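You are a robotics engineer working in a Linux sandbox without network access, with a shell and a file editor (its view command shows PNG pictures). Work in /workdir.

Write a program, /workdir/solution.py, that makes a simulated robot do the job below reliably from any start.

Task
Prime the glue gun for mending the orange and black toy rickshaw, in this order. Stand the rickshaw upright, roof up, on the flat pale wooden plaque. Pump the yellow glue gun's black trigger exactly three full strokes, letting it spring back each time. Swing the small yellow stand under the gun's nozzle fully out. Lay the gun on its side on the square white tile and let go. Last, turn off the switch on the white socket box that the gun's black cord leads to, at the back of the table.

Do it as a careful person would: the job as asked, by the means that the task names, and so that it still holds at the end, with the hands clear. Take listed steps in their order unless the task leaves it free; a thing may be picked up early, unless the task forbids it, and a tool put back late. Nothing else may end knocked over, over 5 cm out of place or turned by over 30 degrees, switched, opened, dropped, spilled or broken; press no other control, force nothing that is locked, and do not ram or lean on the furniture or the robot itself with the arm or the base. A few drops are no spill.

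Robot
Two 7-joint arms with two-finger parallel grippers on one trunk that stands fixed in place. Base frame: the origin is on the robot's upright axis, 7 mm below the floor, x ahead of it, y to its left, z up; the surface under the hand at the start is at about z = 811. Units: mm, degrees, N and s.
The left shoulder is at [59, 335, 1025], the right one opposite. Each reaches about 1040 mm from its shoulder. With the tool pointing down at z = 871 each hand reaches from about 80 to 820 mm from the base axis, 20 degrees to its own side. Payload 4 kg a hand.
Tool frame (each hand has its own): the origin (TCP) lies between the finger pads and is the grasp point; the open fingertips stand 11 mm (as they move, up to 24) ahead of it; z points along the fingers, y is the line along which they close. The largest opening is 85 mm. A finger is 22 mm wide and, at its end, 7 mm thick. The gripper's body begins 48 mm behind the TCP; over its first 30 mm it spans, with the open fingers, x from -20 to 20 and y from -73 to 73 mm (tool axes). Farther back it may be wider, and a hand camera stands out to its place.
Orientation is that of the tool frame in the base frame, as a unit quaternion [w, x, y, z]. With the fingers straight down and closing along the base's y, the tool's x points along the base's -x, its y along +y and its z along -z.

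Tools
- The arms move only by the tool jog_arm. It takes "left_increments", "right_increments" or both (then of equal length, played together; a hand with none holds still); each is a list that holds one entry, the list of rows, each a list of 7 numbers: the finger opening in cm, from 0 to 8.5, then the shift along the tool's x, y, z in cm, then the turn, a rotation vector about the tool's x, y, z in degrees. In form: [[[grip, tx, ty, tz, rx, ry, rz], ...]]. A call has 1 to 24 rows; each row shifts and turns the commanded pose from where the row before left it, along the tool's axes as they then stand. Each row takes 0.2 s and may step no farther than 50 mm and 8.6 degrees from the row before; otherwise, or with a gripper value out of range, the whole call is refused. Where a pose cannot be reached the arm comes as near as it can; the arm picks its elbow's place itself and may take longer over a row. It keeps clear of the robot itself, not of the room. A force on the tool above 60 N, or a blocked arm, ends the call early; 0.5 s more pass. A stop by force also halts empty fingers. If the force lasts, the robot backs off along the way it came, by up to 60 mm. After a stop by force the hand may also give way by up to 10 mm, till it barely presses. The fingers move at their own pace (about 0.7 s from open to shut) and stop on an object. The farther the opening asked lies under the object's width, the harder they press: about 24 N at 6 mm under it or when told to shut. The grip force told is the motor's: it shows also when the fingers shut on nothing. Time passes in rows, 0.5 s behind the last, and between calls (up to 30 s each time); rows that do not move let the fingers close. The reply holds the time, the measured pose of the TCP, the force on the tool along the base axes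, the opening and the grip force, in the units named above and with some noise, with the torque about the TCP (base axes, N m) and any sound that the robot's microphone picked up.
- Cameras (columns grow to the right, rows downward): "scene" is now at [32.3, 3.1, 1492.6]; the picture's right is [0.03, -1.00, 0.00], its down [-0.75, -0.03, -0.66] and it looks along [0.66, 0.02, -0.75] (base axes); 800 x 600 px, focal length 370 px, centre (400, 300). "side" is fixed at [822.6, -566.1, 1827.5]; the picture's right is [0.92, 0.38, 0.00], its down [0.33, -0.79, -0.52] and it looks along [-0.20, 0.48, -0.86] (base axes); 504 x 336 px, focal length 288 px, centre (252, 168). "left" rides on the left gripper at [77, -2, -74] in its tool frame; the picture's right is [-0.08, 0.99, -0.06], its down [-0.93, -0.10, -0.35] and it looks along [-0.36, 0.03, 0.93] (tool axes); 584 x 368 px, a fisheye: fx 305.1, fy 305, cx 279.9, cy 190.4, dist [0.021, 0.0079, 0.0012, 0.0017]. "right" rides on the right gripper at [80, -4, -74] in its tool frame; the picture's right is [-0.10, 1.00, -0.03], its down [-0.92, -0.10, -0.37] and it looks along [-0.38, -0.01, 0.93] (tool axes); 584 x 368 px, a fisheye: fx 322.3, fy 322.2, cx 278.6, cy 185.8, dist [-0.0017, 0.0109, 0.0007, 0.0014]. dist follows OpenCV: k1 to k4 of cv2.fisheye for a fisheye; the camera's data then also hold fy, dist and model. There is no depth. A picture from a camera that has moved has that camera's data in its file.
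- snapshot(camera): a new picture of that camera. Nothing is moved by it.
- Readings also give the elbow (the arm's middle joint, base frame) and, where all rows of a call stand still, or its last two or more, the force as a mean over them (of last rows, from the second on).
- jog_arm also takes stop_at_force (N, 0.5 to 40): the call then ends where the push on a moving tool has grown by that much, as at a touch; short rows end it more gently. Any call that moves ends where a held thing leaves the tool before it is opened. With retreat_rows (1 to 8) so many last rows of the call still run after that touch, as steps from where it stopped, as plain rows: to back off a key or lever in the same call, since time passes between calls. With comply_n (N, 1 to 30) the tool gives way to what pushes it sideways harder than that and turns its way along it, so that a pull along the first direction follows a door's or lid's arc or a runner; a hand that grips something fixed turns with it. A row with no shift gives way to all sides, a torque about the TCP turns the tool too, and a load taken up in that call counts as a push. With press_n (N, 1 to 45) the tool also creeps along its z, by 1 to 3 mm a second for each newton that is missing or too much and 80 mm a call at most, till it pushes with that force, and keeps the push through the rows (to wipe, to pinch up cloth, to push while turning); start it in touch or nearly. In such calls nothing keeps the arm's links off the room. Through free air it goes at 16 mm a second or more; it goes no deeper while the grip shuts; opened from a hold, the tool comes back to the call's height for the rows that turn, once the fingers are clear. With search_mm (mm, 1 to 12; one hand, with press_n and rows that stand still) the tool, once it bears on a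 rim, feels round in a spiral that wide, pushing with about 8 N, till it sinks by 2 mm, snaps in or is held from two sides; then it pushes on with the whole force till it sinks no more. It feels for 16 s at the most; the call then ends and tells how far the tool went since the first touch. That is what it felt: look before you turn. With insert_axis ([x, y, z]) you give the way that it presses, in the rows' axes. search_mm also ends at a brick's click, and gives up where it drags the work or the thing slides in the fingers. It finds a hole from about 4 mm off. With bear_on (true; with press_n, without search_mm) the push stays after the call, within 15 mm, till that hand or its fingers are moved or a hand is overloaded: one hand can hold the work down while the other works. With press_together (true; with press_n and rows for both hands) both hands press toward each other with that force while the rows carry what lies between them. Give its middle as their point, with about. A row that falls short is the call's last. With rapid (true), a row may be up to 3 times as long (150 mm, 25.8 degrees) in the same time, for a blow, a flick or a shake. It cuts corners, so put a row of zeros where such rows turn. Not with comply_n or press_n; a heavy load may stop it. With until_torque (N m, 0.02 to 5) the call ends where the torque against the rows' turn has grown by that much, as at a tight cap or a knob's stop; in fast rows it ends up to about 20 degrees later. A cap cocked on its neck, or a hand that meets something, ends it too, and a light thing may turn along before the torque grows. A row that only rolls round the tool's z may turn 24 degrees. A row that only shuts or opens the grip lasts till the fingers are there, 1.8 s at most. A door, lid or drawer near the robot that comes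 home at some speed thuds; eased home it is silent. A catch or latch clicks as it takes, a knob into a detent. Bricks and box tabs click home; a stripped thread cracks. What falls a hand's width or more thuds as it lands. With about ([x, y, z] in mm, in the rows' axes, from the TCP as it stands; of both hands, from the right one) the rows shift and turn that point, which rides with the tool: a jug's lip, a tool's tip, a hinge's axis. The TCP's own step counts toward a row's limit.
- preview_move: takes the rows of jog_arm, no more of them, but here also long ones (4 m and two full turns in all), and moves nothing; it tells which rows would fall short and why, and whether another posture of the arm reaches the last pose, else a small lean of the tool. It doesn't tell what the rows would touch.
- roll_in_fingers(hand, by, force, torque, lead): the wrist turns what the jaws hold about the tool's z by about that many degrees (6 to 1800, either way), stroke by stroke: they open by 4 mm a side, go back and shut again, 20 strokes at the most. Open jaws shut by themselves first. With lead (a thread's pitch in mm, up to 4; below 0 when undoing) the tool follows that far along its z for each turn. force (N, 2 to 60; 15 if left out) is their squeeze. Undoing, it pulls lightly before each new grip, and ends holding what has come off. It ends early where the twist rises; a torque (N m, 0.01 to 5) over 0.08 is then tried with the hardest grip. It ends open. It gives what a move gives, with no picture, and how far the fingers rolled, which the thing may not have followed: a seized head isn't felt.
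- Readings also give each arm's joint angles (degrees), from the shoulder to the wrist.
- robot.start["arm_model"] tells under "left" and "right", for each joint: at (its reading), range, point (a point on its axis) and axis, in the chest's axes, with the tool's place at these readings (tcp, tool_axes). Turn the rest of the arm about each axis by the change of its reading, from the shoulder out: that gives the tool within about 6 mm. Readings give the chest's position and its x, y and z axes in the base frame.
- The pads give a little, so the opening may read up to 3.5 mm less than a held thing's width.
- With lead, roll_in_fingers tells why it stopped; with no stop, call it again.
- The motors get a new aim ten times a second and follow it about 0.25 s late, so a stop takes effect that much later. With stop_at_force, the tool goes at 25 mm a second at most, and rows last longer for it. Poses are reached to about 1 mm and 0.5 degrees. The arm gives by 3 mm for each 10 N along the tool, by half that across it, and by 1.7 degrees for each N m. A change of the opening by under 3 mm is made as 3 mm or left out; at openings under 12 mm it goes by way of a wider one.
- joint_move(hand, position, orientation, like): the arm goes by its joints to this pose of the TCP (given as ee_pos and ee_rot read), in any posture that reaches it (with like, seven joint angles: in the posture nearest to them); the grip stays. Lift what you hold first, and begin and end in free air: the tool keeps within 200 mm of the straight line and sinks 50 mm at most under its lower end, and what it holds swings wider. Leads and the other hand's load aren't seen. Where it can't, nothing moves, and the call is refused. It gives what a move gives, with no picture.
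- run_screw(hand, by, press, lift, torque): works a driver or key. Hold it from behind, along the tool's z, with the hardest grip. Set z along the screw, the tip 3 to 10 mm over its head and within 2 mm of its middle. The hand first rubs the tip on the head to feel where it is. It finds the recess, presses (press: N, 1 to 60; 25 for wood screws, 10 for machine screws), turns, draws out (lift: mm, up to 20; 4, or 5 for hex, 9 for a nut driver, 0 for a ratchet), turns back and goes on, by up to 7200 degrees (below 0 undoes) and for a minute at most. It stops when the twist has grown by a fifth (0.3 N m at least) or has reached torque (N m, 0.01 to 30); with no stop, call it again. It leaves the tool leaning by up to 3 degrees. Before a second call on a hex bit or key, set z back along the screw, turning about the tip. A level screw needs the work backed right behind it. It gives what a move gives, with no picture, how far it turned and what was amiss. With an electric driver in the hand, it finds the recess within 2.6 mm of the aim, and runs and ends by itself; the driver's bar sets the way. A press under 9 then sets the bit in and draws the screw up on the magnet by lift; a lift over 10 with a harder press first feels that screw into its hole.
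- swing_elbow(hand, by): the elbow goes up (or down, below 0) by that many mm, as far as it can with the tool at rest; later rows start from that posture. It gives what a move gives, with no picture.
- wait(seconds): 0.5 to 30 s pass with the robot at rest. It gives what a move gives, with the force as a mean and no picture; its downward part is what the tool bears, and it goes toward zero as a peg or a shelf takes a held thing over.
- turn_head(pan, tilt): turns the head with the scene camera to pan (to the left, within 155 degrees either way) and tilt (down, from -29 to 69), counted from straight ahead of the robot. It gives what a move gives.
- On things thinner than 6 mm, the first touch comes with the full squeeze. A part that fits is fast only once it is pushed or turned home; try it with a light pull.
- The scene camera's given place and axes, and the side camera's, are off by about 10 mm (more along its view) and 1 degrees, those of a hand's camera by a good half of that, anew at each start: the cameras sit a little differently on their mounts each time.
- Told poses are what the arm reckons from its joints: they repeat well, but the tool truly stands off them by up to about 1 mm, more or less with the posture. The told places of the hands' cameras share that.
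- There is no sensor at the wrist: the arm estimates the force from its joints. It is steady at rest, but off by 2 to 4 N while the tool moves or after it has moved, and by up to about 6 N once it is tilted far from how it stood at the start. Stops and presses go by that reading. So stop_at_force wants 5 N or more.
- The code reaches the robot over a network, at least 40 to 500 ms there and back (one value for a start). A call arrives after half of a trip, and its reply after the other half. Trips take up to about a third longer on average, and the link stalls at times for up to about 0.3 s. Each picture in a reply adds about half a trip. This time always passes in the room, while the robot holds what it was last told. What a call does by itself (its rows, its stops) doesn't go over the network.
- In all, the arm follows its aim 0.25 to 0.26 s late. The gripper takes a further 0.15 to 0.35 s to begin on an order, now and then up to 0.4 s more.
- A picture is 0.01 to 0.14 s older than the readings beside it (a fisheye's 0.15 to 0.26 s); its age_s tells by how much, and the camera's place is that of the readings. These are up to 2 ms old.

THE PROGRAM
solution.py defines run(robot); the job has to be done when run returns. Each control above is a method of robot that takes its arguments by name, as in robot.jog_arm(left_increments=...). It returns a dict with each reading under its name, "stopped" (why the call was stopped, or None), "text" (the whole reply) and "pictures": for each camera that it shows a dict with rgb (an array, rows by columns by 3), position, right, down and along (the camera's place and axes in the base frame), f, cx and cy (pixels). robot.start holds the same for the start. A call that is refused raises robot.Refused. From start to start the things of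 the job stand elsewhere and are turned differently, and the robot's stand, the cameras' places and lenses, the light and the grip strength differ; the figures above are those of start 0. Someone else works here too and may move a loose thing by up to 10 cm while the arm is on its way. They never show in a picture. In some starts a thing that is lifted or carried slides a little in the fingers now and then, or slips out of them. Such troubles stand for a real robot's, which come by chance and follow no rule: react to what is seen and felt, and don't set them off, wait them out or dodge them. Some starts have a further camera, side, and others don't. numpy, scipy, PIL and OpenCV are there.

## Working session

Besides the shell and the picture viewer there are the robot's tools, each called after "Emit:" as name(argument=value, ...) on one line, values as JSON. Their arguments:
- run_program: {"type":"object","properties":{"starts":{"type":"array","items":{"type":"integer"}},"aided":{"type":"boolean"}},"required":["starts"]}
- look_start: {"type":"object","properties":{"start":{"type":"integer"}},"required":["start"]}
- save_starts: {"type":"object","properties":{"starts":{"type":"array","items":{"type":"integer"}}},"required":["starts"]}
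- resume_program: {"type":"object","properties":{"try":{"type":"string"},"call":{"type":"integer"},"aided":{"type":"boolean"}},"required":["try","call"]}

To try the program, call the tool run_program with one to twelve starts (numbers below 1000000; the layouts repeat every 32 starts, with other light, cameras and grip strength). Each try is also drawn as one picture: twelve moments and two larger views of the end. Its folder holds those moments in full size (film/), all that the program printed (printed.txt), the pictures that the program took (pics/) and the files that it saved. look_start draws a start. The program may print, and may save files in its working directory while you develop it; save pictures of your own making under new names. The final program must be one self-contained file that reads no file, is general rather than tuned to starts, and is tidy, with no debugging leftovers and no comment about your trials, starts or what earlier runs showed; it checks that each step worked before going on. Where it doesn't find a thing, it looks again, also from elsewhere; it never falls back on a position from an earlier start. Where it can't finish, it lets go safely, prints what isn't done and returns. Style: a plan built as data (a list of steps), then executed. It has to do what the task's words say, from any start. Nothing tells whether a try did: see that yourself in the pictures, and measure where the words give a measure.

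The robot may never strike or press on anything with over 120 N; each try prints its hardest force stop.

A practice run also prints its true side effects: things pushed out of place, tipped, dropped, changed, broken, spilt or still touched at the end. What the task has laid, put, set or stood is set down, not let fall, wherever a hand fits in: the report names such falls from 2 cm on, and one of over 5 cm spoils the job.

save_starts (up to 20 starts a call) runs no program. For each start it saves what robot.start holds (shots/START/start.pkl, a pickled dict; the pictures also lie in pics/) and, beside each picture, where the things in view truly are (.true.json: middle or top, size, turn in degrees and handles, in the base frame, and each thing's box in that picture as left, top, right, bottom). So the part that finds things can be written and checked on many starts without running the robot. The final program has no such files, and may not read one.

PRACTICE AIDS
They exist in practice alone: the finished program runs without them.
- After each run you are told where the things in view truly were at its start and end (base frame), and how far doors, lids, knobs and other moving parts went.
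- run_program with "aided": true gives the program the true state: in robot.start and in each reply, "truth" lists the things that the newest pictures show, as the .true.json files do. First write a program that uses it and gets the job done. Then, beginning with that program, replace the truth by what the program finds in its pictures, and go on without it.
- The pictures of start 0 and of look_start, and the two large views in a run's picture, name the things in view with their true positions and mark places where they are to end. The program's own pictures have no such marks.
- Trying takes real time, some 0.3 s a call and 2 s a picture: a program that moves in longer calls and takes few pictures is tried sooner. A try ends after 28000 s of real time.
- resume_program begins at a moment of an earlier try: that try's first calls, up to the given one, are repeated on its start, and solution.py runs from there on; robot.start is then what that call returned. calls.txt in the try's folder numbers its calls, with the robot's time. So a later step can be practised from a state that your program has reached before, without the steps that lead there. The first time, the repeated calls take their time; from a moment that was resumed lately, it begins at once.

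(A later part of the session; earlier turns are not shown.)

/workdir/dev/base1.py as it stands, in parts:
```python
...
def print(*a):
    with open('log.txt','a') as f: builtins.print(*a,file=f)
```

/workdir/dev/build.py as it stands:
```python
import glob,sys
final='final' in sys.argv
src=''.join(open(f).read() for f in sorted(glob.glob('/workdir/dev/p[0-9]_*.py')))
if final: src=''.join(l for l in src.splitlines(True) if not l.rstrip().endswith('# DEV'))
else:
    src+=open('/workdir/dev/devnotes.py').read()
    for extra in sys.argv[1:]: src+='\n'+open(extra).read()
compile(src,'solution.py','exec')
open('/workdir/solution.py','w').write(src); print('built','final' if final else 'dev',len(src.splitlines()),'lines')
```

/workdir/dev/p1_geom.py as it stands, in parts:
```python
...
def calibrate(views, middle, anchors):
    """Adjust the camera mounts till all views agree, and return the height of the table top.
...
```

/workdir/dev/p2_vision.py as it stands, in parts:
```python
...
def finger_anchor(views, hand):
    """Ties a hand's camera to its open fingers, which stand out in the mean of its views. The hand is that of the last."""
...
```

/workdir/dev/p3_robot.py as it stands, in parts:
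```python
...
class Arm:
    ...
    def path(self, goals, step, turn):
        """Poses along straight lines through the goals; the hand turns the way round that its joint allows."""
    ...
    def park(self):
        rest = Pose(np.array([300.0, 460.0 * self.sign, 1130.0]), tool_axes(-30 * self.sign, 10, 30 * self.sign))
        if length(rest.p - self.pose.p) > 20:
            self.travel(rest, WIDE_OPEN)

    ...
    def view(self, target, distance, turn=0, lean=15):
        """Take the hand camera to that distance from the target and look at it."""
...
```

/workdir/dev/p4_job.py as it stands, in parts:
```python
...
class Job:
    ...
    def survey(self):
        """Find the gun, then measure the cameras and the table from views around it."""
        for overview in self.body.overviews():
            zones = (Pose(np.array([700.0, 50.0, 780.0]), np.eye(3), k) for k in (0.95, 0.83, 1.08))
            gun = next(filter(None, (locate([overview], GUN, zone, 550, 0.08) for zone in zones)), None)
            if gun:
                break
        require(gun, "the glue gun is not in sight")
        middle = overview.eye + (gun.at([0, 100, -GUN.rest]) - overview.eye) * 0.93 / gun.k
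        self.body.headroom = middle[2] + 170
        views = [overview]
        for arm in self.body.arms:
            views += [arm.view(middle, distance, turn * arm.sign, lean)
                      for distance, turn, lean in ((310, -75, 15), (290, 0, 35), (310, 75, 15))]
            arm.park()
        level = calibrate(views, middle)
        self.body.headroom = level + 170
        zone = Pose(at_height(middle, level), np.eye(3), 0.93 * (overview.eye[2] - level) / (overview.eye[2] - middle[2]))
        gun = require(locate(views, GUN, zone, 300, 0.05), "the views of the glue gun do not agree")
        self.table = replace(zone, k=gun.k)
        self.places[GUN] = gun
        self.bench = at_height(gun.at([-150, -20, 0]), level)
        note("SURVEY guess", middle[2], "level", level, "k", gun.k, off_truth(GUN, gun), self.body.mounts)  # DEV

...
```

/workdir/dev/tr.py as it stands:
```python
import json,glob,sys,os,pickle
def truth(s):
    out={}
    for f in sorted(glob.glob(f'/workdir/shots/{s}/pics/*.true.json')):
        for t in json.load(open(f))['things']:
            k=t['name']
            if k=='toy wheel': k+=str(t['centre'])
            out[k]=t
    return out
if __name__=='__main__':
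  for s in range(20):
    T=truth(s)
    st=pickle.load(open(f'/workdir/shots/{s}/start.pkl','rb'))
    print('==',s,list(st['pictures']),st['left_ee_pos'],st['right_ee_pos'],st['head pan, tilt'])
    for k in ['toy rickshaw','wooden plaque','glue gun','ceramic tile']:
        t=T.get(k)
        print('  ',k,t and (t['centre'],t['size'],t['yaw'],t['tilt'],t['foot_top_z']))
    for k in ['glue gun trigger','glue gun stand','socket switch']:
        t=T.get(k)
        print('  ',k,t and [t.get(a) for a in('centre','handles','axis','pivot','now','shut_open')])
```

```bash
cd /workdir && python3 - <<'E'
import sys; sys.path.insert(0,'dev')
from tr import truth
import numpy as np
R=[]
for s in range(22):
    T=truth(s); k=T['glue gun']['size'][0]/223
    R.append([T[n]['size'][0]/d/k for n,d in(('toy rickshaw',99),('wooden plaque',148),('ceramic tile',106))]+[T['glue gun']['size'][1]/153/k,(T['glue gun']['centre'][2]-T['wooden plaque']['foot_top_z'][0])/k])
print(np.min(R,0).round(3),np.max(R,0).round(3))
s=open('/workdir/dev/p4_job.py').read()
s=s.replace('''        views = [overview]
        for arm in self.body.arms:
            views += [arm.view(middle, distance, turn * arm.sign, lean)
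                      for distance, turn, lean in ((310, -75, 15), (290, 0, 35), (310, 75, 15))]
            arm.park()
        level = calibrate(views, middle)
''','''        views, anchors = [overview], []
        for arm in self.body.arms:
            views += [arm.view(middle + [0, 50 * side, 0], 310 if side else 280, 75 * side, 15 if side else 35)
                      for side in (arm.sign, 0, -arm.sign)]
            anchors += finger_anchor(views[-3:], arm.pose)
            arm.park()
        level = calibrate(views, middle, anchors)
''')
open('/workdir/dev/p4_job.py','w').write(s)
E
python3 dev/build.py
cat > dev/lg.sh <<'E'
#!/bin/bash
# compact log: no moves and views
for d in "$@"; do echo "## $d"; grep -v -e ' view ' -e ' mv ' -e 'TRUE toy r' -e 'TRUE glue gun \[' /workdir/runs/$d/log.txt | sed 's/ {.*//; s/  */ /g' | cut -c1-150; done
E
chmod +x dev/lg.sh
```

```text
[ 0.999  0.997  0.993  0.994 22.733] [ 1.011  1.005  1.004  1.003 23.772]
built dev 1273 lines
```

Emit:
run_program(starts=[0,2], aided=true)

```text
start 0: the program ran to its end; ended at 229 s after 122 calls; force stops 0; side effects: none; picture: runs/009_start0/film.png
truly, at the start (base frame, mm): toy rickshaw middle [487.0, 342.0, 843.0], turned -59.0 degrees; wooden plaque middle [352.0, 324.0, 817.0], turned 94.0 degrees; glue gun trigger middle [606.0, 36.0, 833.0], slid to -0.0 (shut 0.0, open 15.0); glue gun stand middle [689.0, 42.0, 843.0], turned to 0.0 degrees (shut 0.0, open 80.0); glue gun middle [620.0, 55.0, 834.0], turned 14.0 degrees; ceramic tile middle [315.0, -137.0, 815.0], turned -40.0 degrees; socket switch middle [973.0, -398.0, 864.0], turned to 10.0 degrees (shut -10.0, open 10.0); rear axle middle [583.0, -174.0, 824.0], turned to 0.0 degrees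 (shut 0.0, open 360.0); toy truck middle [595.0, -209.0, 838.0], turned -72.0 degrees; toy wheel middle [448.0, 360.0, 820.0], turned -70.0 degrees; front axle middle [606.0, -242.0, 824.0], turned to 0.0 degrees (shut 0.0, open 360.0); glue gun cord middle [621.0, -250.0, 818.0]; red paint jar middle [684.0, 137.0, 831.0], turned -112.0 degrees; yellow paint jar middle [679.0, 104.0, 831.0], turned -144.0 degrees; toy wheel middle [670.0, 249.0, 814.0], turned -84.0 degrees; toy wheel middle [681.0, 268.0, 814.0], turned -59.0 degrees
truly, at the end (base frame, mm): toy rickshaw middle [353.0, 327.0, 856.0], turned -86.0 degrees; wooden plaque middle [352.0, 324.0, 817.0], turned 94.0 degrees; glue gun trigger middle [321.0, -136.0, 832.0], slid to -0.0 (shut 0.0, open 15.0); glue gun stand middle [310.0, -206.0, 833.0], turned to 80.0 degrees (shut 0.0, open 80.0); glue gun middle [337.0, -153.0, 831.0], turned -84.0 degrees; ceramic tile middle [308.0, -145.0, 815.0], turned -46.0 degrees; socket switch middle [971.0, -398.0, 864.0], turned to -10.0 degrees (shut -10.0, open 10.0); toy wheel middle [326.0, 360.0, 833.0], turned -97.0 degrees; sponge middle [462.0, 675.0, 828.0]; glue gun cord middle [555.0, -264.0, 819.0]
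truly, parts that move: glue gun trigger slides from 0 (shut) to 15 (open) mm: -0 at the start, -0 to 14.8 on the way, -0 at the end; glue gun stand turns from 0 (shut) to 80 (open) degrees: 0 at the start, 0 to 80 on the way, 80 at the end; socket switch turns from -10 (shut) to 10 (open) degrees: 10 at the start, -10 to 10 on the way, -10 at the end; rear axle turns from 0 (shut) to 360 (open) degrees: 0 at the start, 0 to 0 on the way, 0 at the end; front axle turns from 0 (shut) to 360 (open) degrees: 0 at the start, 0 to 0 on the way, 0 at the end; spray bottle trigger turns from 0 (shut) to 20 (open) degrees: -0 at the start, -0 to -0 on the way, -0 at the end
All steps done.

start 2: the program ran to its end; ended at 299 s after 160 calls; force stops 0; side effects: none; picture: runs/009_start2/film.png
truly, at the start (base frame, mm): toy rickshaw middle [618.0, 374.0, 755.0], turned 60.0 degrees; wooden plaque middle [448.0, 299.0, 732.0], turned -15.0 degrees; glue gun trigger middle [648.0, 112.0, 746.0], slid to -0.0 (shut 0.0, open 14.0); glue gun stand middle [723.0, 101.0, 755.0], turned to 0.0 degrees (shut 0.0, open 80.0); glue gun middle [664.0, 126.0, 747.0], turned 1.0 degrees; ceramic tile middle [388.0, 136.0, 729.0], turned 128.0 degrees; socket switch middle [884.0, -349.0, 775.0], turned to 10.0 degrees (shut -10.0, open 10.0); clay pot middle [595.0, -239.0, 759.0], turned -97.0 degrees; toy truck middle [587.0, -104.0, 750.0], turned -85.0 degrees; front axle middle [590.0, -135.0, 738.0], turned to 0.0 degrees (shut 0.0, open 360.0); glue gun cord middle [575.0, -135.0, 732.0]; rear axle middle [584.0, -70.0, 738.0], turned to 0.0 degrees (shut 0.0, open 360.0); yellow paint jar middle [727.0, 157.0, 744.0], turned -157.0 degrees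; red paint jar middle [738.0, 186.0, 744.0], turned -125.0 degrees; toy wheel middle [749.0, 289.0, 729.0], turned -97.0 degrees; blue paint jar middle [759.0, 159.0, 744.0], turned -167.0 degrees
truly, at the end (base frame, mm): toy rickshaw middle [447.0, 301.0, 767.0], turned -17.0 degrees; wooden plaque middle [448.0, 299.0, 732.0], turned -15.0 degrees; glue gun trigger middle [398.0, 139.0, 746.0], slid to -0.0 (shut 0.0, open 14.0); glue gun stand middle [388.0, 75.0, 746.0], turned to 80.0 degrees (shut 0.0, open 80.0); glue gun middle [413.0, 124.0, 745.0], turned -84.0 degrees; ceramic tile middle [388.0, 136.0, 729.0], turned 128.0 degrees; socket switch middle [884.0, -349.0, 775.0], turned to 10.0 degrees (shut -10.0, open 10.0); toy wheel middle [409.0, 288.0, 746.0], turned -44.0 degrees
truly, parts that move: glue gun trigger slides from 0 (shut) to 14 (open) mm: -0 at the start, -0 to 13.1 on the way, -0 at the end; glue gun stand turns from 0 (shut) to 80 (open) degrees: 0 at the start, 0 to 80 on the way, 80 at the end; socket switch turns from -10 (shut) to 10 (open) degrees: 10 at the start, 9.2 to 10 on the way, 10 at the end; front axle turns from 0 (shut) to 360 (open) degrees: 0 at the start, 0 to 0 on the way, 0 at the end; rear axle turns from 0 (shut) to 360 (open) degrees: 0 at the start, 0 to 0 on the way, 0 at the end; spray bottle trigger turns from 0 (shut) to 20 (open) degrees: -0 at the start, -0 to -0 on the way, -0 at the end
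turn off the switch on the socket box: the right hand stopped on its way: the arm fell short
turn off the switch on the socket box: the right hand stopped on its way: the arm fell short
turn off the switch on the socket box: the right hand stopped on its way: the arm fell short
turn off the switch on the socket box: the right hand stopped on its way: the arm fell short
Not done: turn off the switch on the socket box
```

```bash
cd /workdir && dev/lg.sh 009_start0; echo; grep -m1 -A42 'turn off' runs/009_start2/log.txt | grep -v ' view ' | sed 's/  */ /g' | cut -c1-150; grep -m1 -A50 'pump' runs/009_start2/log.txt | grep -v ' view ' | sed 's/  */ /g' | cut -c1-130
```

```text
## 009_start0
 0.0 ===== find the things on the table
 12.2 locate glue gun scene [0.51, 0.13, 0.1, 0.04, 0.04, 0.06]
 26.4 anchor [-0.1 2.3 -4.4] 0.93
 43.2 anchor [-2.4 -3.3 -1.8] 0.97
 48.0 calibrate 1663 1276 [317 464 560 490 467 500 528] 0.24
 48.0 locate glue gun scene [0.61, 0.11, 0.06, 0.07, 0.03, 0.03]
 48.0 SURVEY guess 855.68 level 811.25 k 1.0 [619.9 55.3 835.9] yaw 13.8 tilt 7.1 ERR [-0.1 0.3 1.9] -0.2 0.3 k 0.998
 53.7 locate rickshaw scene [0.74, 0.56, 0.06, 0.16, 0.15, 0.06]
 53.7 SEEK rickshaw [491. 343.9 840.6] yaw -59.3 tilt 4.3 ERR [ 4. 1.9 -2.4] -0.3
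 56.8 locate plaque scene [0.87, 0.08, 0.12, 0.24, 0.15, 0.04]
 56.8 SEEK plaque [352.9 326.5 817.7] yaw 94.3 tilt 0.0 ERR [0.9 2.5 0.7] 0.3
 59.5 locate tile scene [0.99, 0.27, 0.18, 0.1, 0.22, 0.24]
 59.5 SEEK tile [ 314.9 -136.6 814.8] yaw 50.1 tilt 0.0 ERR [-0.1 0.4 -0.2] 0.1
 59.5 ===== stand the rickshaw on the plaque
 66.1 FOLLOW rickshaw 0.98 [487.4 342.3 845.5] yaw -58.6 tilt 3.9 ERR [0.4 0.3 2.5] 0.4
 68.7 FOLLOW rickshaw 0.98 [487.2 342.5 846.2] yaw -58.6 tilt 3.6 ERR [0.2 0.5 3.2] 0.4
 75.6 FOLLOW rickshaw 0.95 [486.9 341.6 872.1] yaw -58.6 tilt 4.5 ERR [-0.1 -1.4 2.1] 0.4
 75.6 FOLLOW plaque 0.84 [353. 324.9 818.3] yaw 94.2 tilt 0.0 ERR [1. 0.9 1.3] 0.2
 79.0 FOLLOW rickshaw 0.93 [354.5 325. 869.9] yaw -85.9 tilt 2.3 ERR [ 0.5 -1. 1.9] 0.1
 79.0 FOLLOW plaque 1.0 [352.1 324.8 818.3] yaw 94.3 tilt 0.0 ERR [0.1 0.8 1.3] 0.3
 86.7 FOLLOW rickshaw 0.97 [352.8 325. 860.4] yaw -85.8 tilt 3.8 ERR [-0.2 -2. 4.4] 0.2
 86.7 FOLLOW plaque 1.0 [352.2 324.8 818.9] yaw 94.3 tilt 0.0 ERR [0.2 0.8 1.9] 0.3
 86.7 ===== pump the trigger three full strokes
 90.6 FOLLOW glue gun 0.95 [619.6 55. 836. ] yaw 13.5 tilt 6.7 ERR [-0.4 0. 2. ] -0.5 0.6 k 0.998
 93.0 FOLLOW glue gun 0.95 [619.1 55. 836.3] yaw 13.4 tilt 7.1 ERR [-0.9 0. 2.3] -0.6 1.7 k 0.998
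 98.7 TRUE glue gun trigger 10.1
 98.7 heard: click
 100.9 TRUE glue gun trigger 14.8
 103.1 STROKE 1 62.11 19.5 [2. 0.7 1.4]
 104.7 TRUE glue gun trigger -0.0
 106.9 FOLLOW glue gun 0.92 [616.5 55. 834. ] yaw 13.1 tilt 6.1 ERR [ 0.5 -0. 1. ] 0.1 1.5 k 0.998
 109.3 TRUE glue gun trigger 10.4
 109.3 heard: click
 111.5 TRUE glue gun trigger 14.8
 113.7 STROKE 2 62.11 22.4 [ 1.4 0.6 -1.1]
 115.2 TRUE glue gun trigger -0.0
 117.4 FOLLOW glue gun 0.92 [612.4 56.1 833.4] yaw 12.8 tilt 5.4 ERR [0.4 0.1 0.4] -0.2 1.1 k 0.998
 119.9 TRUE glue gun trigger 11.2
 119.9 heard: click
 122.1 TRUE glue gun trigger 14.8
 124.3 STROKE 3 61.31 23.1 [ 0.8 -0.3 -0.8]
 125.8 TRUE glue gun trigger -0.0
 128.1 FOLLOW glue gun 0.92 [607.8 57.6 832.7] yaw 12.5 tilt 5.2 ERR [ 0.8 -0.4 0.7] 0.5 1.4 k 0.998
 130.6 ===== swing the stand fully out
 132.1 FOLLOW glue gun 0.95 [606.8 57.8 834.8] yaw 12.1 tilt 5.8 ERR [-0.2 -0.2 2.8] 0.1 1.3 k 0.998
 134.5 FOLLOW glue gun 0.95 [606.6 57.5 834.1] yaw 12.0 tilt 5.0 ERR [-0.4 -0.5 2.1] 0.0 1.1 k 0.998
 152.2 FOLLOW glue gun 0.86 [519.1 -15.6 850.9] yaw -84.6 tilt 0.9 ERR [-0.9 0.4 0.9] -0.6 0.4 k 0.998
 152.2 STAND 62.0
 162.3 TRUE glue gun stand 80.0
 162.3 heard: click
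 164.6 FOLLOW glue gun 0.89 [519.3 -15.5 849.9] yaw -84.5 tilt 1.6 ERR [-0.7 1.5 -0.1] -0.5 1.0 k 0.998
 164.6 STAND 139.0
 164.6 ===== lay the glue gun on the tile
 168.8 FOLLOW glue gun 0.95 [519.5 -16.2 850.2] yaw -84.4 tilt 1.5 ERR [-0.5 0.8 0.2] -0.4 1.1 k 0.998
 168.8 FOLLOW tile 1.0 [ 314.9 -136.9 814.7] yaw 50.1 tilt 0.0 ERR [-0.1 0.1 -0.3] 0.1
 173.3 TRUE ceramic tile [309.0, -144.0, 815.0] -46.0 0
 173.3 FOLLOW glue gun 0.93 [ 338.8 -148.5 845.8] yaw -84.9 tilt 2.1 ERR [-0.2 1.5 -1.2] 0.1 2.8 k 0.998
 173.3 FOLLOW tile 0.99 [ 309.9 -139.6 814.6] yaw 46.0 tilt 0.0 ERR [ 0.9 4.4 -0.4] 2.0
 175.4 FOLLOW glue gun 0.96 [ 335.8 -152.6 848.3] yaw -84.7 tilt 0.7 ERR [-0.2 0.4 -0.7] 0.3 3.6 k 0.998
 175.4 FOLLOW tile 1.0 [ 310. -141.2 814.8] yaw 45.5 tilt 0.0 ERR [ 1. 2.8 -0.2] 1.5
 183.9 FOLLOW glue gun 0.94 [ 337. -151.6 832.5] yaw -84.2 tilt 3.9 ERR [-0. 1.4 1.5] -0.2 0.7 k 0.998
 183.9 FOLLOW tile 0.99 [ 308.6 -142.1 815. ] yaw 45.1 tilt 0.1 ERR [ 0.6 2.9 -0. ] 1.1
 183.9 ===== turn off the switch on the socket box
 191.1 locate socket box scene [0.26, 0.03, 0.18, 0.09, 0.28, 0.1]
 196.4 locate socket box scene [0.29, 0.76, 0.17, 0.07, 0.14, 0.09]
 196.4 SEEK socket box [ 960.6 -389.7 864.6] yaw 6.0 tilt 0.0 ERR [-11.4 8.3 5.6] -0.3
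 203.9 SOCKET 0.76 [ 970. -395.5 866.7] yaw 5.9 tilt 0.0 ERR [-2. 2.5 7.7] -0.4
 206.0 SOCKET 0.77 [ 970.1 -395.9 866.5] yaw 6.0 tilt 0.0 ERR [-1.9 2.1 7.5] -0.3
 207.9 SOCKET 0.79 [ 970.6 -396.4 864.5] yaw 6.3 tilt 0.0 ERR [-1.4 1.6 5.5] -0.1
 220.7 TRUE socket switch -10.0
 220.7 heard: click
 224.3 LAMP 0.57 0.77

 174.6 ===== turn off the switch on the socket box
 180.2 mv l [ 300. 460. 1129.] h -30 l 10 err 0.8 0.3 F [-0.8 0.3 0.4] w 85.2 0.2 q [102, 90, 19] 
 181.3 locate socket box scene [0.78, 0.21, 0.23, 0.19, 0.23, 0.09]
 181.3 SEEK socket box [ 885.5 -347.3 769. ] yaw -7.2 tilt 0.0 ERR [1.5 1.7 0. ] -0.3
 188.4 mv r [ 716. -326. 1051.] h 1 l 40 err 0.8 0.3 F [ 1.1 0.4 -0.2] w 85.2 0.0 q [88, 35, -36] 
 188.4 SOCKET 0.74 [ 884.2 -349.6 772.8] yaw -6.6 tilt 0.0 ERR [ 0.2 -0.6 3.8] 0.3
 190.3 mv r [ 768. -327. 924.] h 1 l 40 err 0.6 0.4 F [1. 0.4 0. ] w 85.2 0.0 q [89, 22, -49] 
 190.3 SOCKET 0.74 [ 883.4 -349.7 772.6] yaw -6.9 tilt 0.0 ERR [-0.6 -0.7 3.6] 0.1
 191.8 mv r [ 782. -327. 865.] h 1 l 40 err 0.7 0.3 F [-1.8 0. -0.4] w 85.2 0.0 q [89, 13, -60] 
 191.8 SOCKET 0.76 [ 882.8 -349.5 772.3] yaw -7.0 tilt 0.0 ERR [-1.2 -0.5 3.3] -0.1
 193.8 mv r [ 837. -344. 865.] h -7 l 40 err 1.0 0.5 F [ 0.4 -0.6 -0.6] w 0.0 38.6 q [74, 25, -56] 
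 194.8 mv r [ 837. -344. 865.] h -7 l 40 err 0.1 0.0 F [ 0.3 -0.4 -0.6] w 0.0 38.5 q [74, 25, -56] 
 196.3 mv r [ 857. -346. 822.] h -7 l 40 err 0.6 0.3 F [-1.1 0.4 -0.2] w 0.0 38.6 q [71, 21, -58] 
 200.5 mv r [ 866. -348. 805.] h -7 l 40 err 3.3 0.3 F [-0.2 1. 2.4] w 0.0 38.0 q [69, 20, -58] 
 203.3 TRUE socket switch 9.3
 203.3 mv r [ 865. -348. 805.] h -7 l 42 err 15.1 1.3 F [ 2.9 0.9 13.7] w 0.0 37.9 q [70, 17, -63] 
 204.9 TRUE socket switch 10.0
 204.9 mv r [ 836. -344. 845.] h -7 l 40 err 15.4 1.3 F [-1.8 0.1 -1.5] w 0.0 38.5 q [76, 21, -61] 
 204.9 TROUBLE the right hand stopped on its way: the arm fell short
 209.4 mv r [ 300. -458. 1130.] h 30 l 10 err 1.6 0.4 F [-1. -0.2 -0.7] w 84.9 0.1 q [102, 88, 23] 
 209.4 ===== turn off the switch on the socket box
 210.5 locate socket box scene [0.78, 0.22, 0.19, 0.19, 0.19, 0.1]
 210.5 SEEK socket box [ 886. -347.4 768.7] yaw -7.1 tilt 0.0 ERR [ 2. 1.6 -0.3] -0.1
 217.8 mv r [ 717. -326. 1050.] h 1 l 40 err 0.5 0.1 F [-0.6 -1.2 0.3] w 84.9 0.0 q [88, 34, -32] 
 217.8 SOCKET 0.78 [ 884.7 -349.8 771.2] yaw -6.9 tilt 0.0 ERR [ 0.7 -0.8 2.2] 0.0
 219.6 mv r [ 770. -327. 923.] h 1 l 40 err 0.9 0.1 F [ 0. 0.1 -0.3] w 84.9 0.1 q [88, 19, -46] 
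 219.6 SOCKET 0.76 [ 883.7 -349.7 771.9] yaw -6.8 tilt 0.0 ERR [-0.3 -0.7 2.9] 0.1
 221.2 mv r [ 781. -328. 866.] h 1 l 40 err 1.2 0.1 F [ 0.9 -0.8 -1.5] w 84.9 0.0 q [89, 11, -55] 
 221.2 SOCKET 0.76 [ 883. -349.6 771.5] yaw -7.0 tilt 0.0 ERR [-1. -0.6 2.5] -0.0
 223.5 mv r [ 838. -344. 863.] h -7 l 40 err 0.4 0.2 F [-0.4 -0.3 -1.7] w 0.0 38.8 q [75, 21, -54] 
 224.5 mv r [ 838. -344. 863.] h -7 l 40 err 0.1 0.0 F [-0.5 -0.3 -1.8] w 0.0 38.7 q [75, 21, -54] 
 226.1 mv r [ 857. -346. 821.] h -7 l 40 err 0.3 0.2 F [ 0.2 0.2 -0.5] w 0.0 38.4 q [71, 20, -56] 
 230.8 mv r [ 865. -347. 806.] h -7 l 40 err 4.5 0.3 F [-1.4 1.1 0.5] w 0.0 37.8 q [68, 20, -55] stopped in row 19 (right hand): the force on the tool
 233.5 TRUE socket switch 9.2
 233.5 mv r [ 864. -347. 805.] h -7 l 41 err 14.9 1.6 F [ 5.4 0.4 11.5] w 0.0 37.8 q [70, 16, -60] 
 86.0 ===== pump the trigger three full strokes
 89.8 mv l [612. 114. 880.] h -89 l 7 err 1.0 0.3 F [-1.4 0.8 0.7] w 79.5 0.1 q [76, 72, 32] 
 89.8 FOLLOW glue gun 0.96 [665.2 126.2 746.5] yaw 0.9 tilt 5.3 ERR [ 1.2 0.2 -0.5] -0.1 2.6 k 1.000
 91.8 mv l [624. 115. 800.] h -89 l 5 err 0.4 0.1 F [-0.8 1. 2. ] w 79.5 0.0 q [75, 66, 32] 
 91.8 FOLLOW glue gun 0.94 [664.2 126.3 748. ] yaw 0.4 tilt 7.3 ERR [0.2 0.3 1. ] -0.6 1.4 k 1.000
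 95.2 mv l [628. 113. 750.] h -89 l 5 err 0.6 0.1 F [-1.1 0.8 0.4] w 79.5 0.0 q [75, 63, 30] 
 97.1 TRUE glue gun trigger 10.5
 97.1 heard: click
 97.1 mv l [619. 113. 755.] h -90 l 8 err 0.8 0.3 F [-0.2 0.6 -1.1] w 60.0 36.4 q [80, 61, 25] 
 99.2 TRUE glue gun trigger 12.3
 101.3 STROKE 1 63.3 38.6 [ 0.3 0.5 -1. ]
 102.6 TRUE glue gun trigger -0.0
 102.6 TRUE glue gun [670.0, 128.0, 748.0] 0.0 7
 102.6 mv l [628. 113. 749.] h -89 l 7 err 0.9 0.2 F [-0.2 -0.3 1. ] w 79.5 0.0 q [77, 62, 26] 
 104.7 FOLLOW glue gun 0.95 [670.2 127.6 748.2] yaw -0.1 tilt 8.2 ERR [ 0.2 -0.4 0.2] -0.1 0.8 k 1.000
 106.8 TRUE glue gun trigger 10.7
 106.8 heard: click
 106.8 mv l [625. 116. 756.] h -90 l 8 err 0.7 0.3 F [-0.5 0.7 -0.9] w 60.3 38.6 q [80, 60, 26] 
 108.9 TRUE glue gun trigger 12.6
 111.0 STROKE 2 63.96 38.5 [-0.3 0.8 -1. ]
 112.3 TRUE glue gun trigger -0.0
 112.3 TRUE glue gun [666.0, 126.0, 747.0] -1.0 7
 112.3 mv l [632. 115. 749.] h -90 l 8 err 0.6 0.3 F [0.1 1. 1.6] w 79.2 0.0 q [78, 59, 27] 
 114.4 FOLLOW glue gun 0.97 [665.2 125.9 748.9] yaw -0.7 tilt 7.4 ERR [-0.8 -0.1 1.9] 0.3 2.0 k 1.000
 116.6 TRUE glue gun trigger 10.1
 116.6 heard: click
 116.6 mv l [620. 113. 756.] h -91 l 7 err 0.5 0.3 F [0.9 0. 0.1] w 60.3 45.5 q [79, 62, 27] 
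 118.7 TRUE glue gun trigger 13.0
 122.8 STROKE 3 62.65 39.4 [0.8 0.2 1.8]
 124.2 TRUE glue gun trigger -0.0
 124.2 TRUE glue gun [662.0, 126.0, 746.0] -2.0 6
 124.2 mv l [628. 113. 750.] h -91 l 7 err 0.9 0.3 F [-0.3 0.9 1.7] w 79.2 0.0 q [77, 62, 28] 
 126.3 FOLLOW glue gun 0.96 [661.1 125.4 747.3] yaw -1.9 tilt 6.6 ERR [-0.9 -0.6 1.3] 0.1 1.8 k 1.000
 128.5 mv l [612. 114. 878.] h -91 l 7 err 0.7 0.3 F [-0.3 0.1 0.2] w 79.2 0.1 q [76, 73, 32] 
 128.5 ===== swing the stand fully out
 129.9 mv l [589. 133. 884.] h -75 l 7 err 0.4 0.1 F [-0.1 0.1 -0.3] w 57.3 0.0 q [81, 70, 16] 
 129.9 FOLLOW glue gun 0.96 [662.6 125.1 744.7] yaw -1.6 tilt 4.3 ERR [ 0.6 -0.9 -1.3] 0.4 2.7 k 1.000
 131.9 mv l [603. 136. 805.] h -75 l 4 err 0.3 0.1 F [0.5 0.1 1.1] w 57.3 0.2 q [80, 64, 18] 
 131.9 FOLLOW glue gun 0.97 [662.6 125.6 745.3] yaw -1.5 tilt 4.1 ERR [ 0.6 -0.4 -0.7] 0.5 2.1 k 1.000
 135.3 mv l [606. 133. 755.] h -75 l 4 err 0.4 0.1 F [-0.6 0.9 0.9] w 57.3 0.2 q [80, 60, 16] 
 137.1 mv l [606. 133. 755.] h -74 l 4 err 0.1 0.4 F [-0.6 0.2 1.6] w 36.3 47.7 q [80, 60, 16] 
 138.2 TRUE glue gun [663.0, 126.0, 768.0] -2.0 6
```

View /workdir/runs/009_start0/film.png

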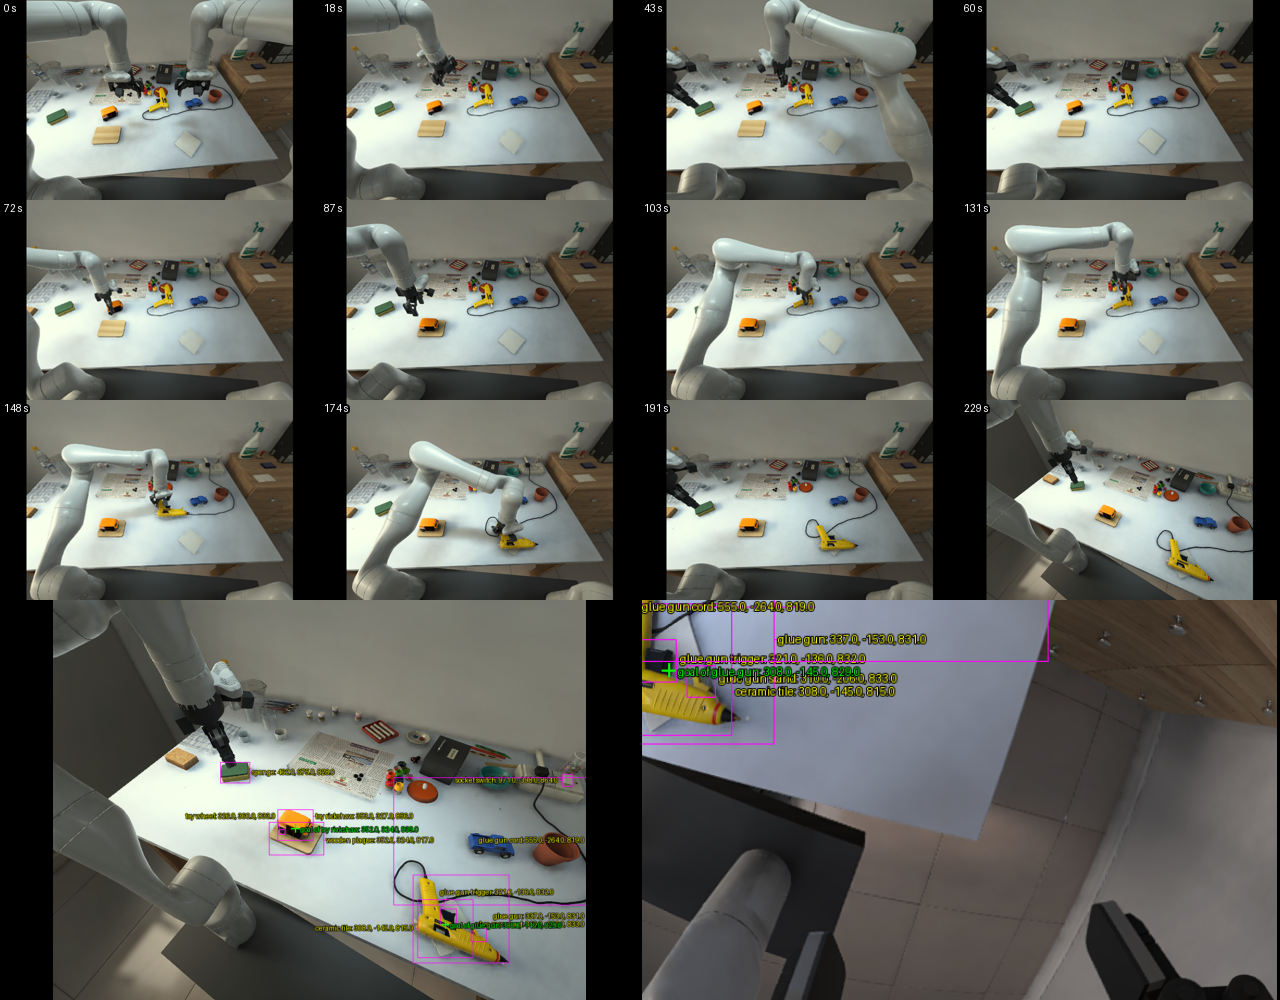

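```bash
cd /workdir && awk '{print substr($0,1,70)}' runs/009_start2/calls.txt | grep -E ' (8[6-9]|9[0-7]|19[0-6])\.[0-9]' ; for d in runs/005_*; do echo $d $(grep -o 'trig [0-9.]*' $d/log.txt | cut -d' ' -f2 | tr '\n' ' ' | cut -c1-150); done
```

```text
41 86.0 s jog_arm
42 86.0 s snapshot
43 86.2 s snapshot
44 89.8 s jog_arm
45 89.9 s snapshot
46 90.0 s snapshot
47 91.8 s jog_arm
48 91.9 s snapshot
49 95.2 s jog_arm
50 97.1 s jog_arm
105 190.3 s jog_arm
106 190.3 s snapshot
107 191.8 s jog_arm
108 191.9 s snapshot
109 193.8 s jog_arm
110 194.8 s jog_arm
111 196.3 s jog_arm
runs/005_start0
runs/005_start1
runs/005_start12
runs/005_start32
runs/005_start4
runs/005_start7grep: runs/005_start0/log.txt: No such file or directory
grep: runs/005_start1/log.txt: No such file or directory
grep: runs/005_start12/log.txt: No such file or directory
grep: runs/005_start32/log.txt: No such file or directory
grep: runs/005_start4/log.txt: No such file or directory
grep: runs/005_start7/log.txt: No such file or directory
```

```bash
cd /workdir; ls dev runs; wc -l dev/p*.py; cat dev/p3_robot.py
```

```text
dev:
base0.py
base1.py
build.py
cam.py
devlib.py
devnotes.py
fitshape.py
lg.sh
mont.py
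p1_geom.py
p2_vision.py
p3_robot.py
p4_job.py
tr.py

runs:
003_start0
004_start0
005_start0
005_start1
005_start12
005_start32
005_start4
005_start7
006_start0
006_start1
006_start7
007_start10
007_start13
007_start17
007_start19
007_start2
007_start8
008_start0
008_start2
009_start0
009_start2
  262 dev/p1_geom.py
  345 dev/p2_vision.py
  192 dev/p3_robot.py
  434 dev/p4_job.py
 1233 total


# ---------------------------------------------------------------- the robot

HAND_LENGTH = 310  # from the wrist to the TCP
STRETCH = 715      # from the shoulder to the wrist, with the elbow still a little bent
WIDE_OPEN = 85
LENS = np.array([78, -3, -74])  # the hand camera in the tool frame
GAZE = unit([-0.3, 0, 0.95])    # a line of sight of that camera that passes well clear of the fingers


def tool_axes(heading, lean=0.0, way=0.0):
    """Fingers down with the camera toward the heading, then swung by the lean to point along the way."""
    return rot(np.cross(-UP, toward(way)) * lean) @ rot_z(heading) @ FINGERS_DOWN


def heading_and_lean(axes):
    lean = unit(np.cross(-UP, axes[:, 2])) * between(-UP, axes[:, 2])
    return azimuth((rot(-lean) @ axes)[:, 0]), lean


def fingertip(opening):
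    """How far the fingertips stand ahead of the TCP; they swing forward on their links as they close."""
    return np.sqrt(57.15 ** 2 - (opening / 2 - 4.9) ** 2) - 32.04


def finger_parts(opening):
    tip, half = fingertip(opening), opening / 2
    pad = np.concatenate([box((-13, 13), (half - 2, half + 9), [tip + 1]), box((-15, 15), (half - 2, half + 24), [tip - 45])])
    link = np.concatenate([box((-20, 20), (half - 4, half + 32), [tip - 40]), box((-22, 22), (0, max(45, half + 34)), [-70])])
    return [part * [1, side, 1] for part in (pad, link) for side in (1, -1)]


class Arm:
    def __init__(self, body, side):
        self.body = body
        self.side = side
        self.sign = 1 if side == "left" else -1
        self.shoulder = np.array([59.0, 335.0 * self.sign, 1025.0])
        self.grip = min(WIDE_OPEN, self.width)

    def reading(self, name):
        return np.array(self.body.readings[f"{self.side}_{name}"], float)

    @property
    def pose(self):
        return Pose(self.reading("ee_pos"), Rotation.from_quat(np.roll(self.reading("ee_rot"), -1)).as_matrix())

    @property
    def width(self):
        return float(self.reading("width"))

    def stretch(self, pose):
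        return length(pose.backed(HAND_LENGTH).p - self.shoulder)

    def within_reach(self, pose):
        """The pose, drawn toward the shoulder by as much as it lies out of reach."""
        return pose.shifted(-1.2 * max(0, self.stretch(pose) - STRETCH) * toward(azimuth(pose.p - self.shoulder)))

    def easiest(self, choices):
        """Of choices (cost, hand pose, result), the result of the cheapest that the arm reaches; or None."""
        rated = [(cost + (self.twist(pose) / 70) ** 2, result) for cost, pose, result in choices
                 if self.stretch(pose.shifted(25 * UP)) < STRETCH and abs(self.twist(pose)) < 150]
        return min(rated, key=lambda entry: entry[0], default=(0, None))[1]

    def twist(self, pose):
        """How far the hand is turned from the middle of its range."""
        return wrap(heading_and_lean(pose.R)[0] - azimuth(pose.p - self.shoulder))

    def bulk(self):
        """Convex parts that enclose the palm, its camera and the arm."""
        hand = self.pose
        joints = [hand.backed(150).p, hand.backed(HAND_LENGTH).p, self.reading("elbow"), self.shoulder]
        cube = box((-42, 42), (-42, 42), (-42, 42))
        return [hand.at(box((-36, 36), (-44, 44), (-150, -65))), hand.at(box((30, 102), (-28, 28), (-125, -68))),
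                *(spot + cube for a, b in zip(joints, joints[1:]) for spot in np.linspace(a, b, 7))]

    def path(self, goals, step, turn):
        """Poses along straight lines through the goals; the hand turns the way round that its joint allows."""
        here = self.pose
        heading, lean = heading_and_lean(here.R)
        by_joint = azimuth(here.p - self.shoulder) - self.sign * self.reading("joint angles")[6]
        state = np.array([*here.p, by_joint + wrap(heading - by_joint), *lean])
        poses = []
        for goal in goals:
            heading, lean = heading_and_lean(goal.R)
            nearest = state[3] + wrap(heading - state[3])
            heading = nearest if abs(nearest - state[3]) < 15 else azimuth(goal.p - self.shoulder) + self.twist(goal)
            change = np.array([*goal.p, heading, *lean]) - state
            rows = int(max(length(change[:3]) / step, (abs(change[3]) + length(change[4:])) / turn)) + 1
            for _ in range(rows):
                state = state + change / rows
                poses.append(Pose(state[:3], rot(state[4:]) @ rot_z(state[3]) @ FINGERS_DOWN))
        return poses

    def play(self, poses, grip=None, **options):
        """Go through the poses, one to a row. Returns why the arm stopped short, or None."""
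        self.grip = float(np.clip(self.grip if grip is None else grip, 0, WIDE_OPEN))
        for first in range(0, len(poses), 24):
            part = poses[first:first + 24]
            rows = [[float(value) for value in (self.grip / 10, *(a.local(b.p) / 10), *rotvec(a.R.T @ b.R))]
                    for a, b in zip([self.pose, *part], part)]
            stopped = self.body.call("jog_arm", **{f"{self.side}_increments": [rows]}, **options)["stopped"]
            note_move(self, part[-1], stopped)  # DEV
            if stopped:
                return stopped
            if length(self.pose.p - part[-1].p) > 9:
                return "the arm fell short"
        return None

    def feel(self, goal, force, step=4):
        """Go toward the goal till the hand meets that force. Returns why it stopped short, or None."""
        return self.play(self.path([goal], step, 3), stop_at_force=force)

    def move(self, *goals, grip=None, step=40, turn=7):
        poses = self.path(goals, step, turn)
        stopped = self.play([*poses, poses[-1]], grip)
        if stopped:
            raise Trouble(f"the {self.side} hand stopped on its way: {stopped}")

    def set_grip(self, grip, rows=2):
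        self.play([self.pose] * rows, grip)

    def travel(self, goal, grip=None):
        """Move to the goal; if it is far, then by a way above the things on the table."""
        here = self.pose
        far = length((goal.p - here.p)[:2]) > 50 or length(rotvec(here.R.T @ goal.R)) > 30
        lifted = [self.within_reach(replace(pose, p=at_height(pose.p, self.body.headroom)))
                  for pose in (here, goal) if far and pose.p[2] < self.body.headroom]
        self.move(*lifted, goal, grip=grip)

    def back_off(self, by):
        self.move(self.pose.backed(min(by, 45)), self.within_reach(self.pose.backed(by)), step=25)

    def park(self):
        rest = Pose(np.array([300.0, 460.0 * self.sign, 1130.0]), tool_axes(-30 * self.sign, 10, 30 * self.sign))
        if length(rest.p - self.pose.p) > 20:
            self.travel(rest, WIDE_OPEN)

    def look(self):
        return self.body.look(self.side)

    def view(self, target, distance, turn=0, lean=15):
        """Take the hand camera to that distance from the target and look at it."""
        way = azimuth(target - self.shoulder)
        for tilt in range(lean, 66, 3):
            axes = tool_axes(way + turn, tilt, way)
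            pose = Pose(target - axes @ (LENS + distance * GAZE), axes)
            pose = pose.backed(max(0, (pose.p[2] - self.body.headroom + 30) / axes[2, 2]))
            if self.stretch(pose) < STRETCH - 20:
                self.travel(pose, WIDE_OPEN)
                return self.look()
        raise Trouble("that place is too far off to look at")


class Body:
    """The robot with its newest readings and what is known of its cameras."""

    def __init__(self, robot):
        self.robot = robot
        self.readings = dict(robot.start)
        self.left, self.right = self.arms = Arm(self, "left"), Arm(self, "right")
        self.mounts = {camera: np.zeros(6) for camera in ("scene", "left", "right")}
        self.headroom = min(arm.pose.p[2] for arm in self.arms)

    def call(self, control, **arguments):
        try:
            reply = getattr(self.robot, control)(**arguments)
        except self.robot.Refused as refusal:
            raise Trouble(f"the robot refused {control}: {refusal}") from refusal
        self.readings.update(reply)
        note_reply(reply)  # DEV
        return reply

    def look(self, camera):
        """A new view, in which what the robot itself covers is marked as hidden."""
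        view = View(camera, self.call("snapshot", camera=camera)["pictures"][camera], self.mounts[camera])
        for arm in self.arms:
            view.hide([arm.pose.at(part) for part in finger_parts(arm.width)] + (arm.bulk() if arm.side != camera else []))
        note_view(self, view)  # DEV
        return view

    def overviews(self):
        """Views of the table from the head, with the hands out of the way: ahead, then to each side."""
        for arm in self.arms:
            arm.park()
        for pan in (5, 30, -30):
            self.call("turn_head", pan=pan, tilt=50)
            yield self.look("scene")

    def nearer_arm(self, point):
        return min(self.arms, key=lambda arm: length(point - arm.shoulder))
```

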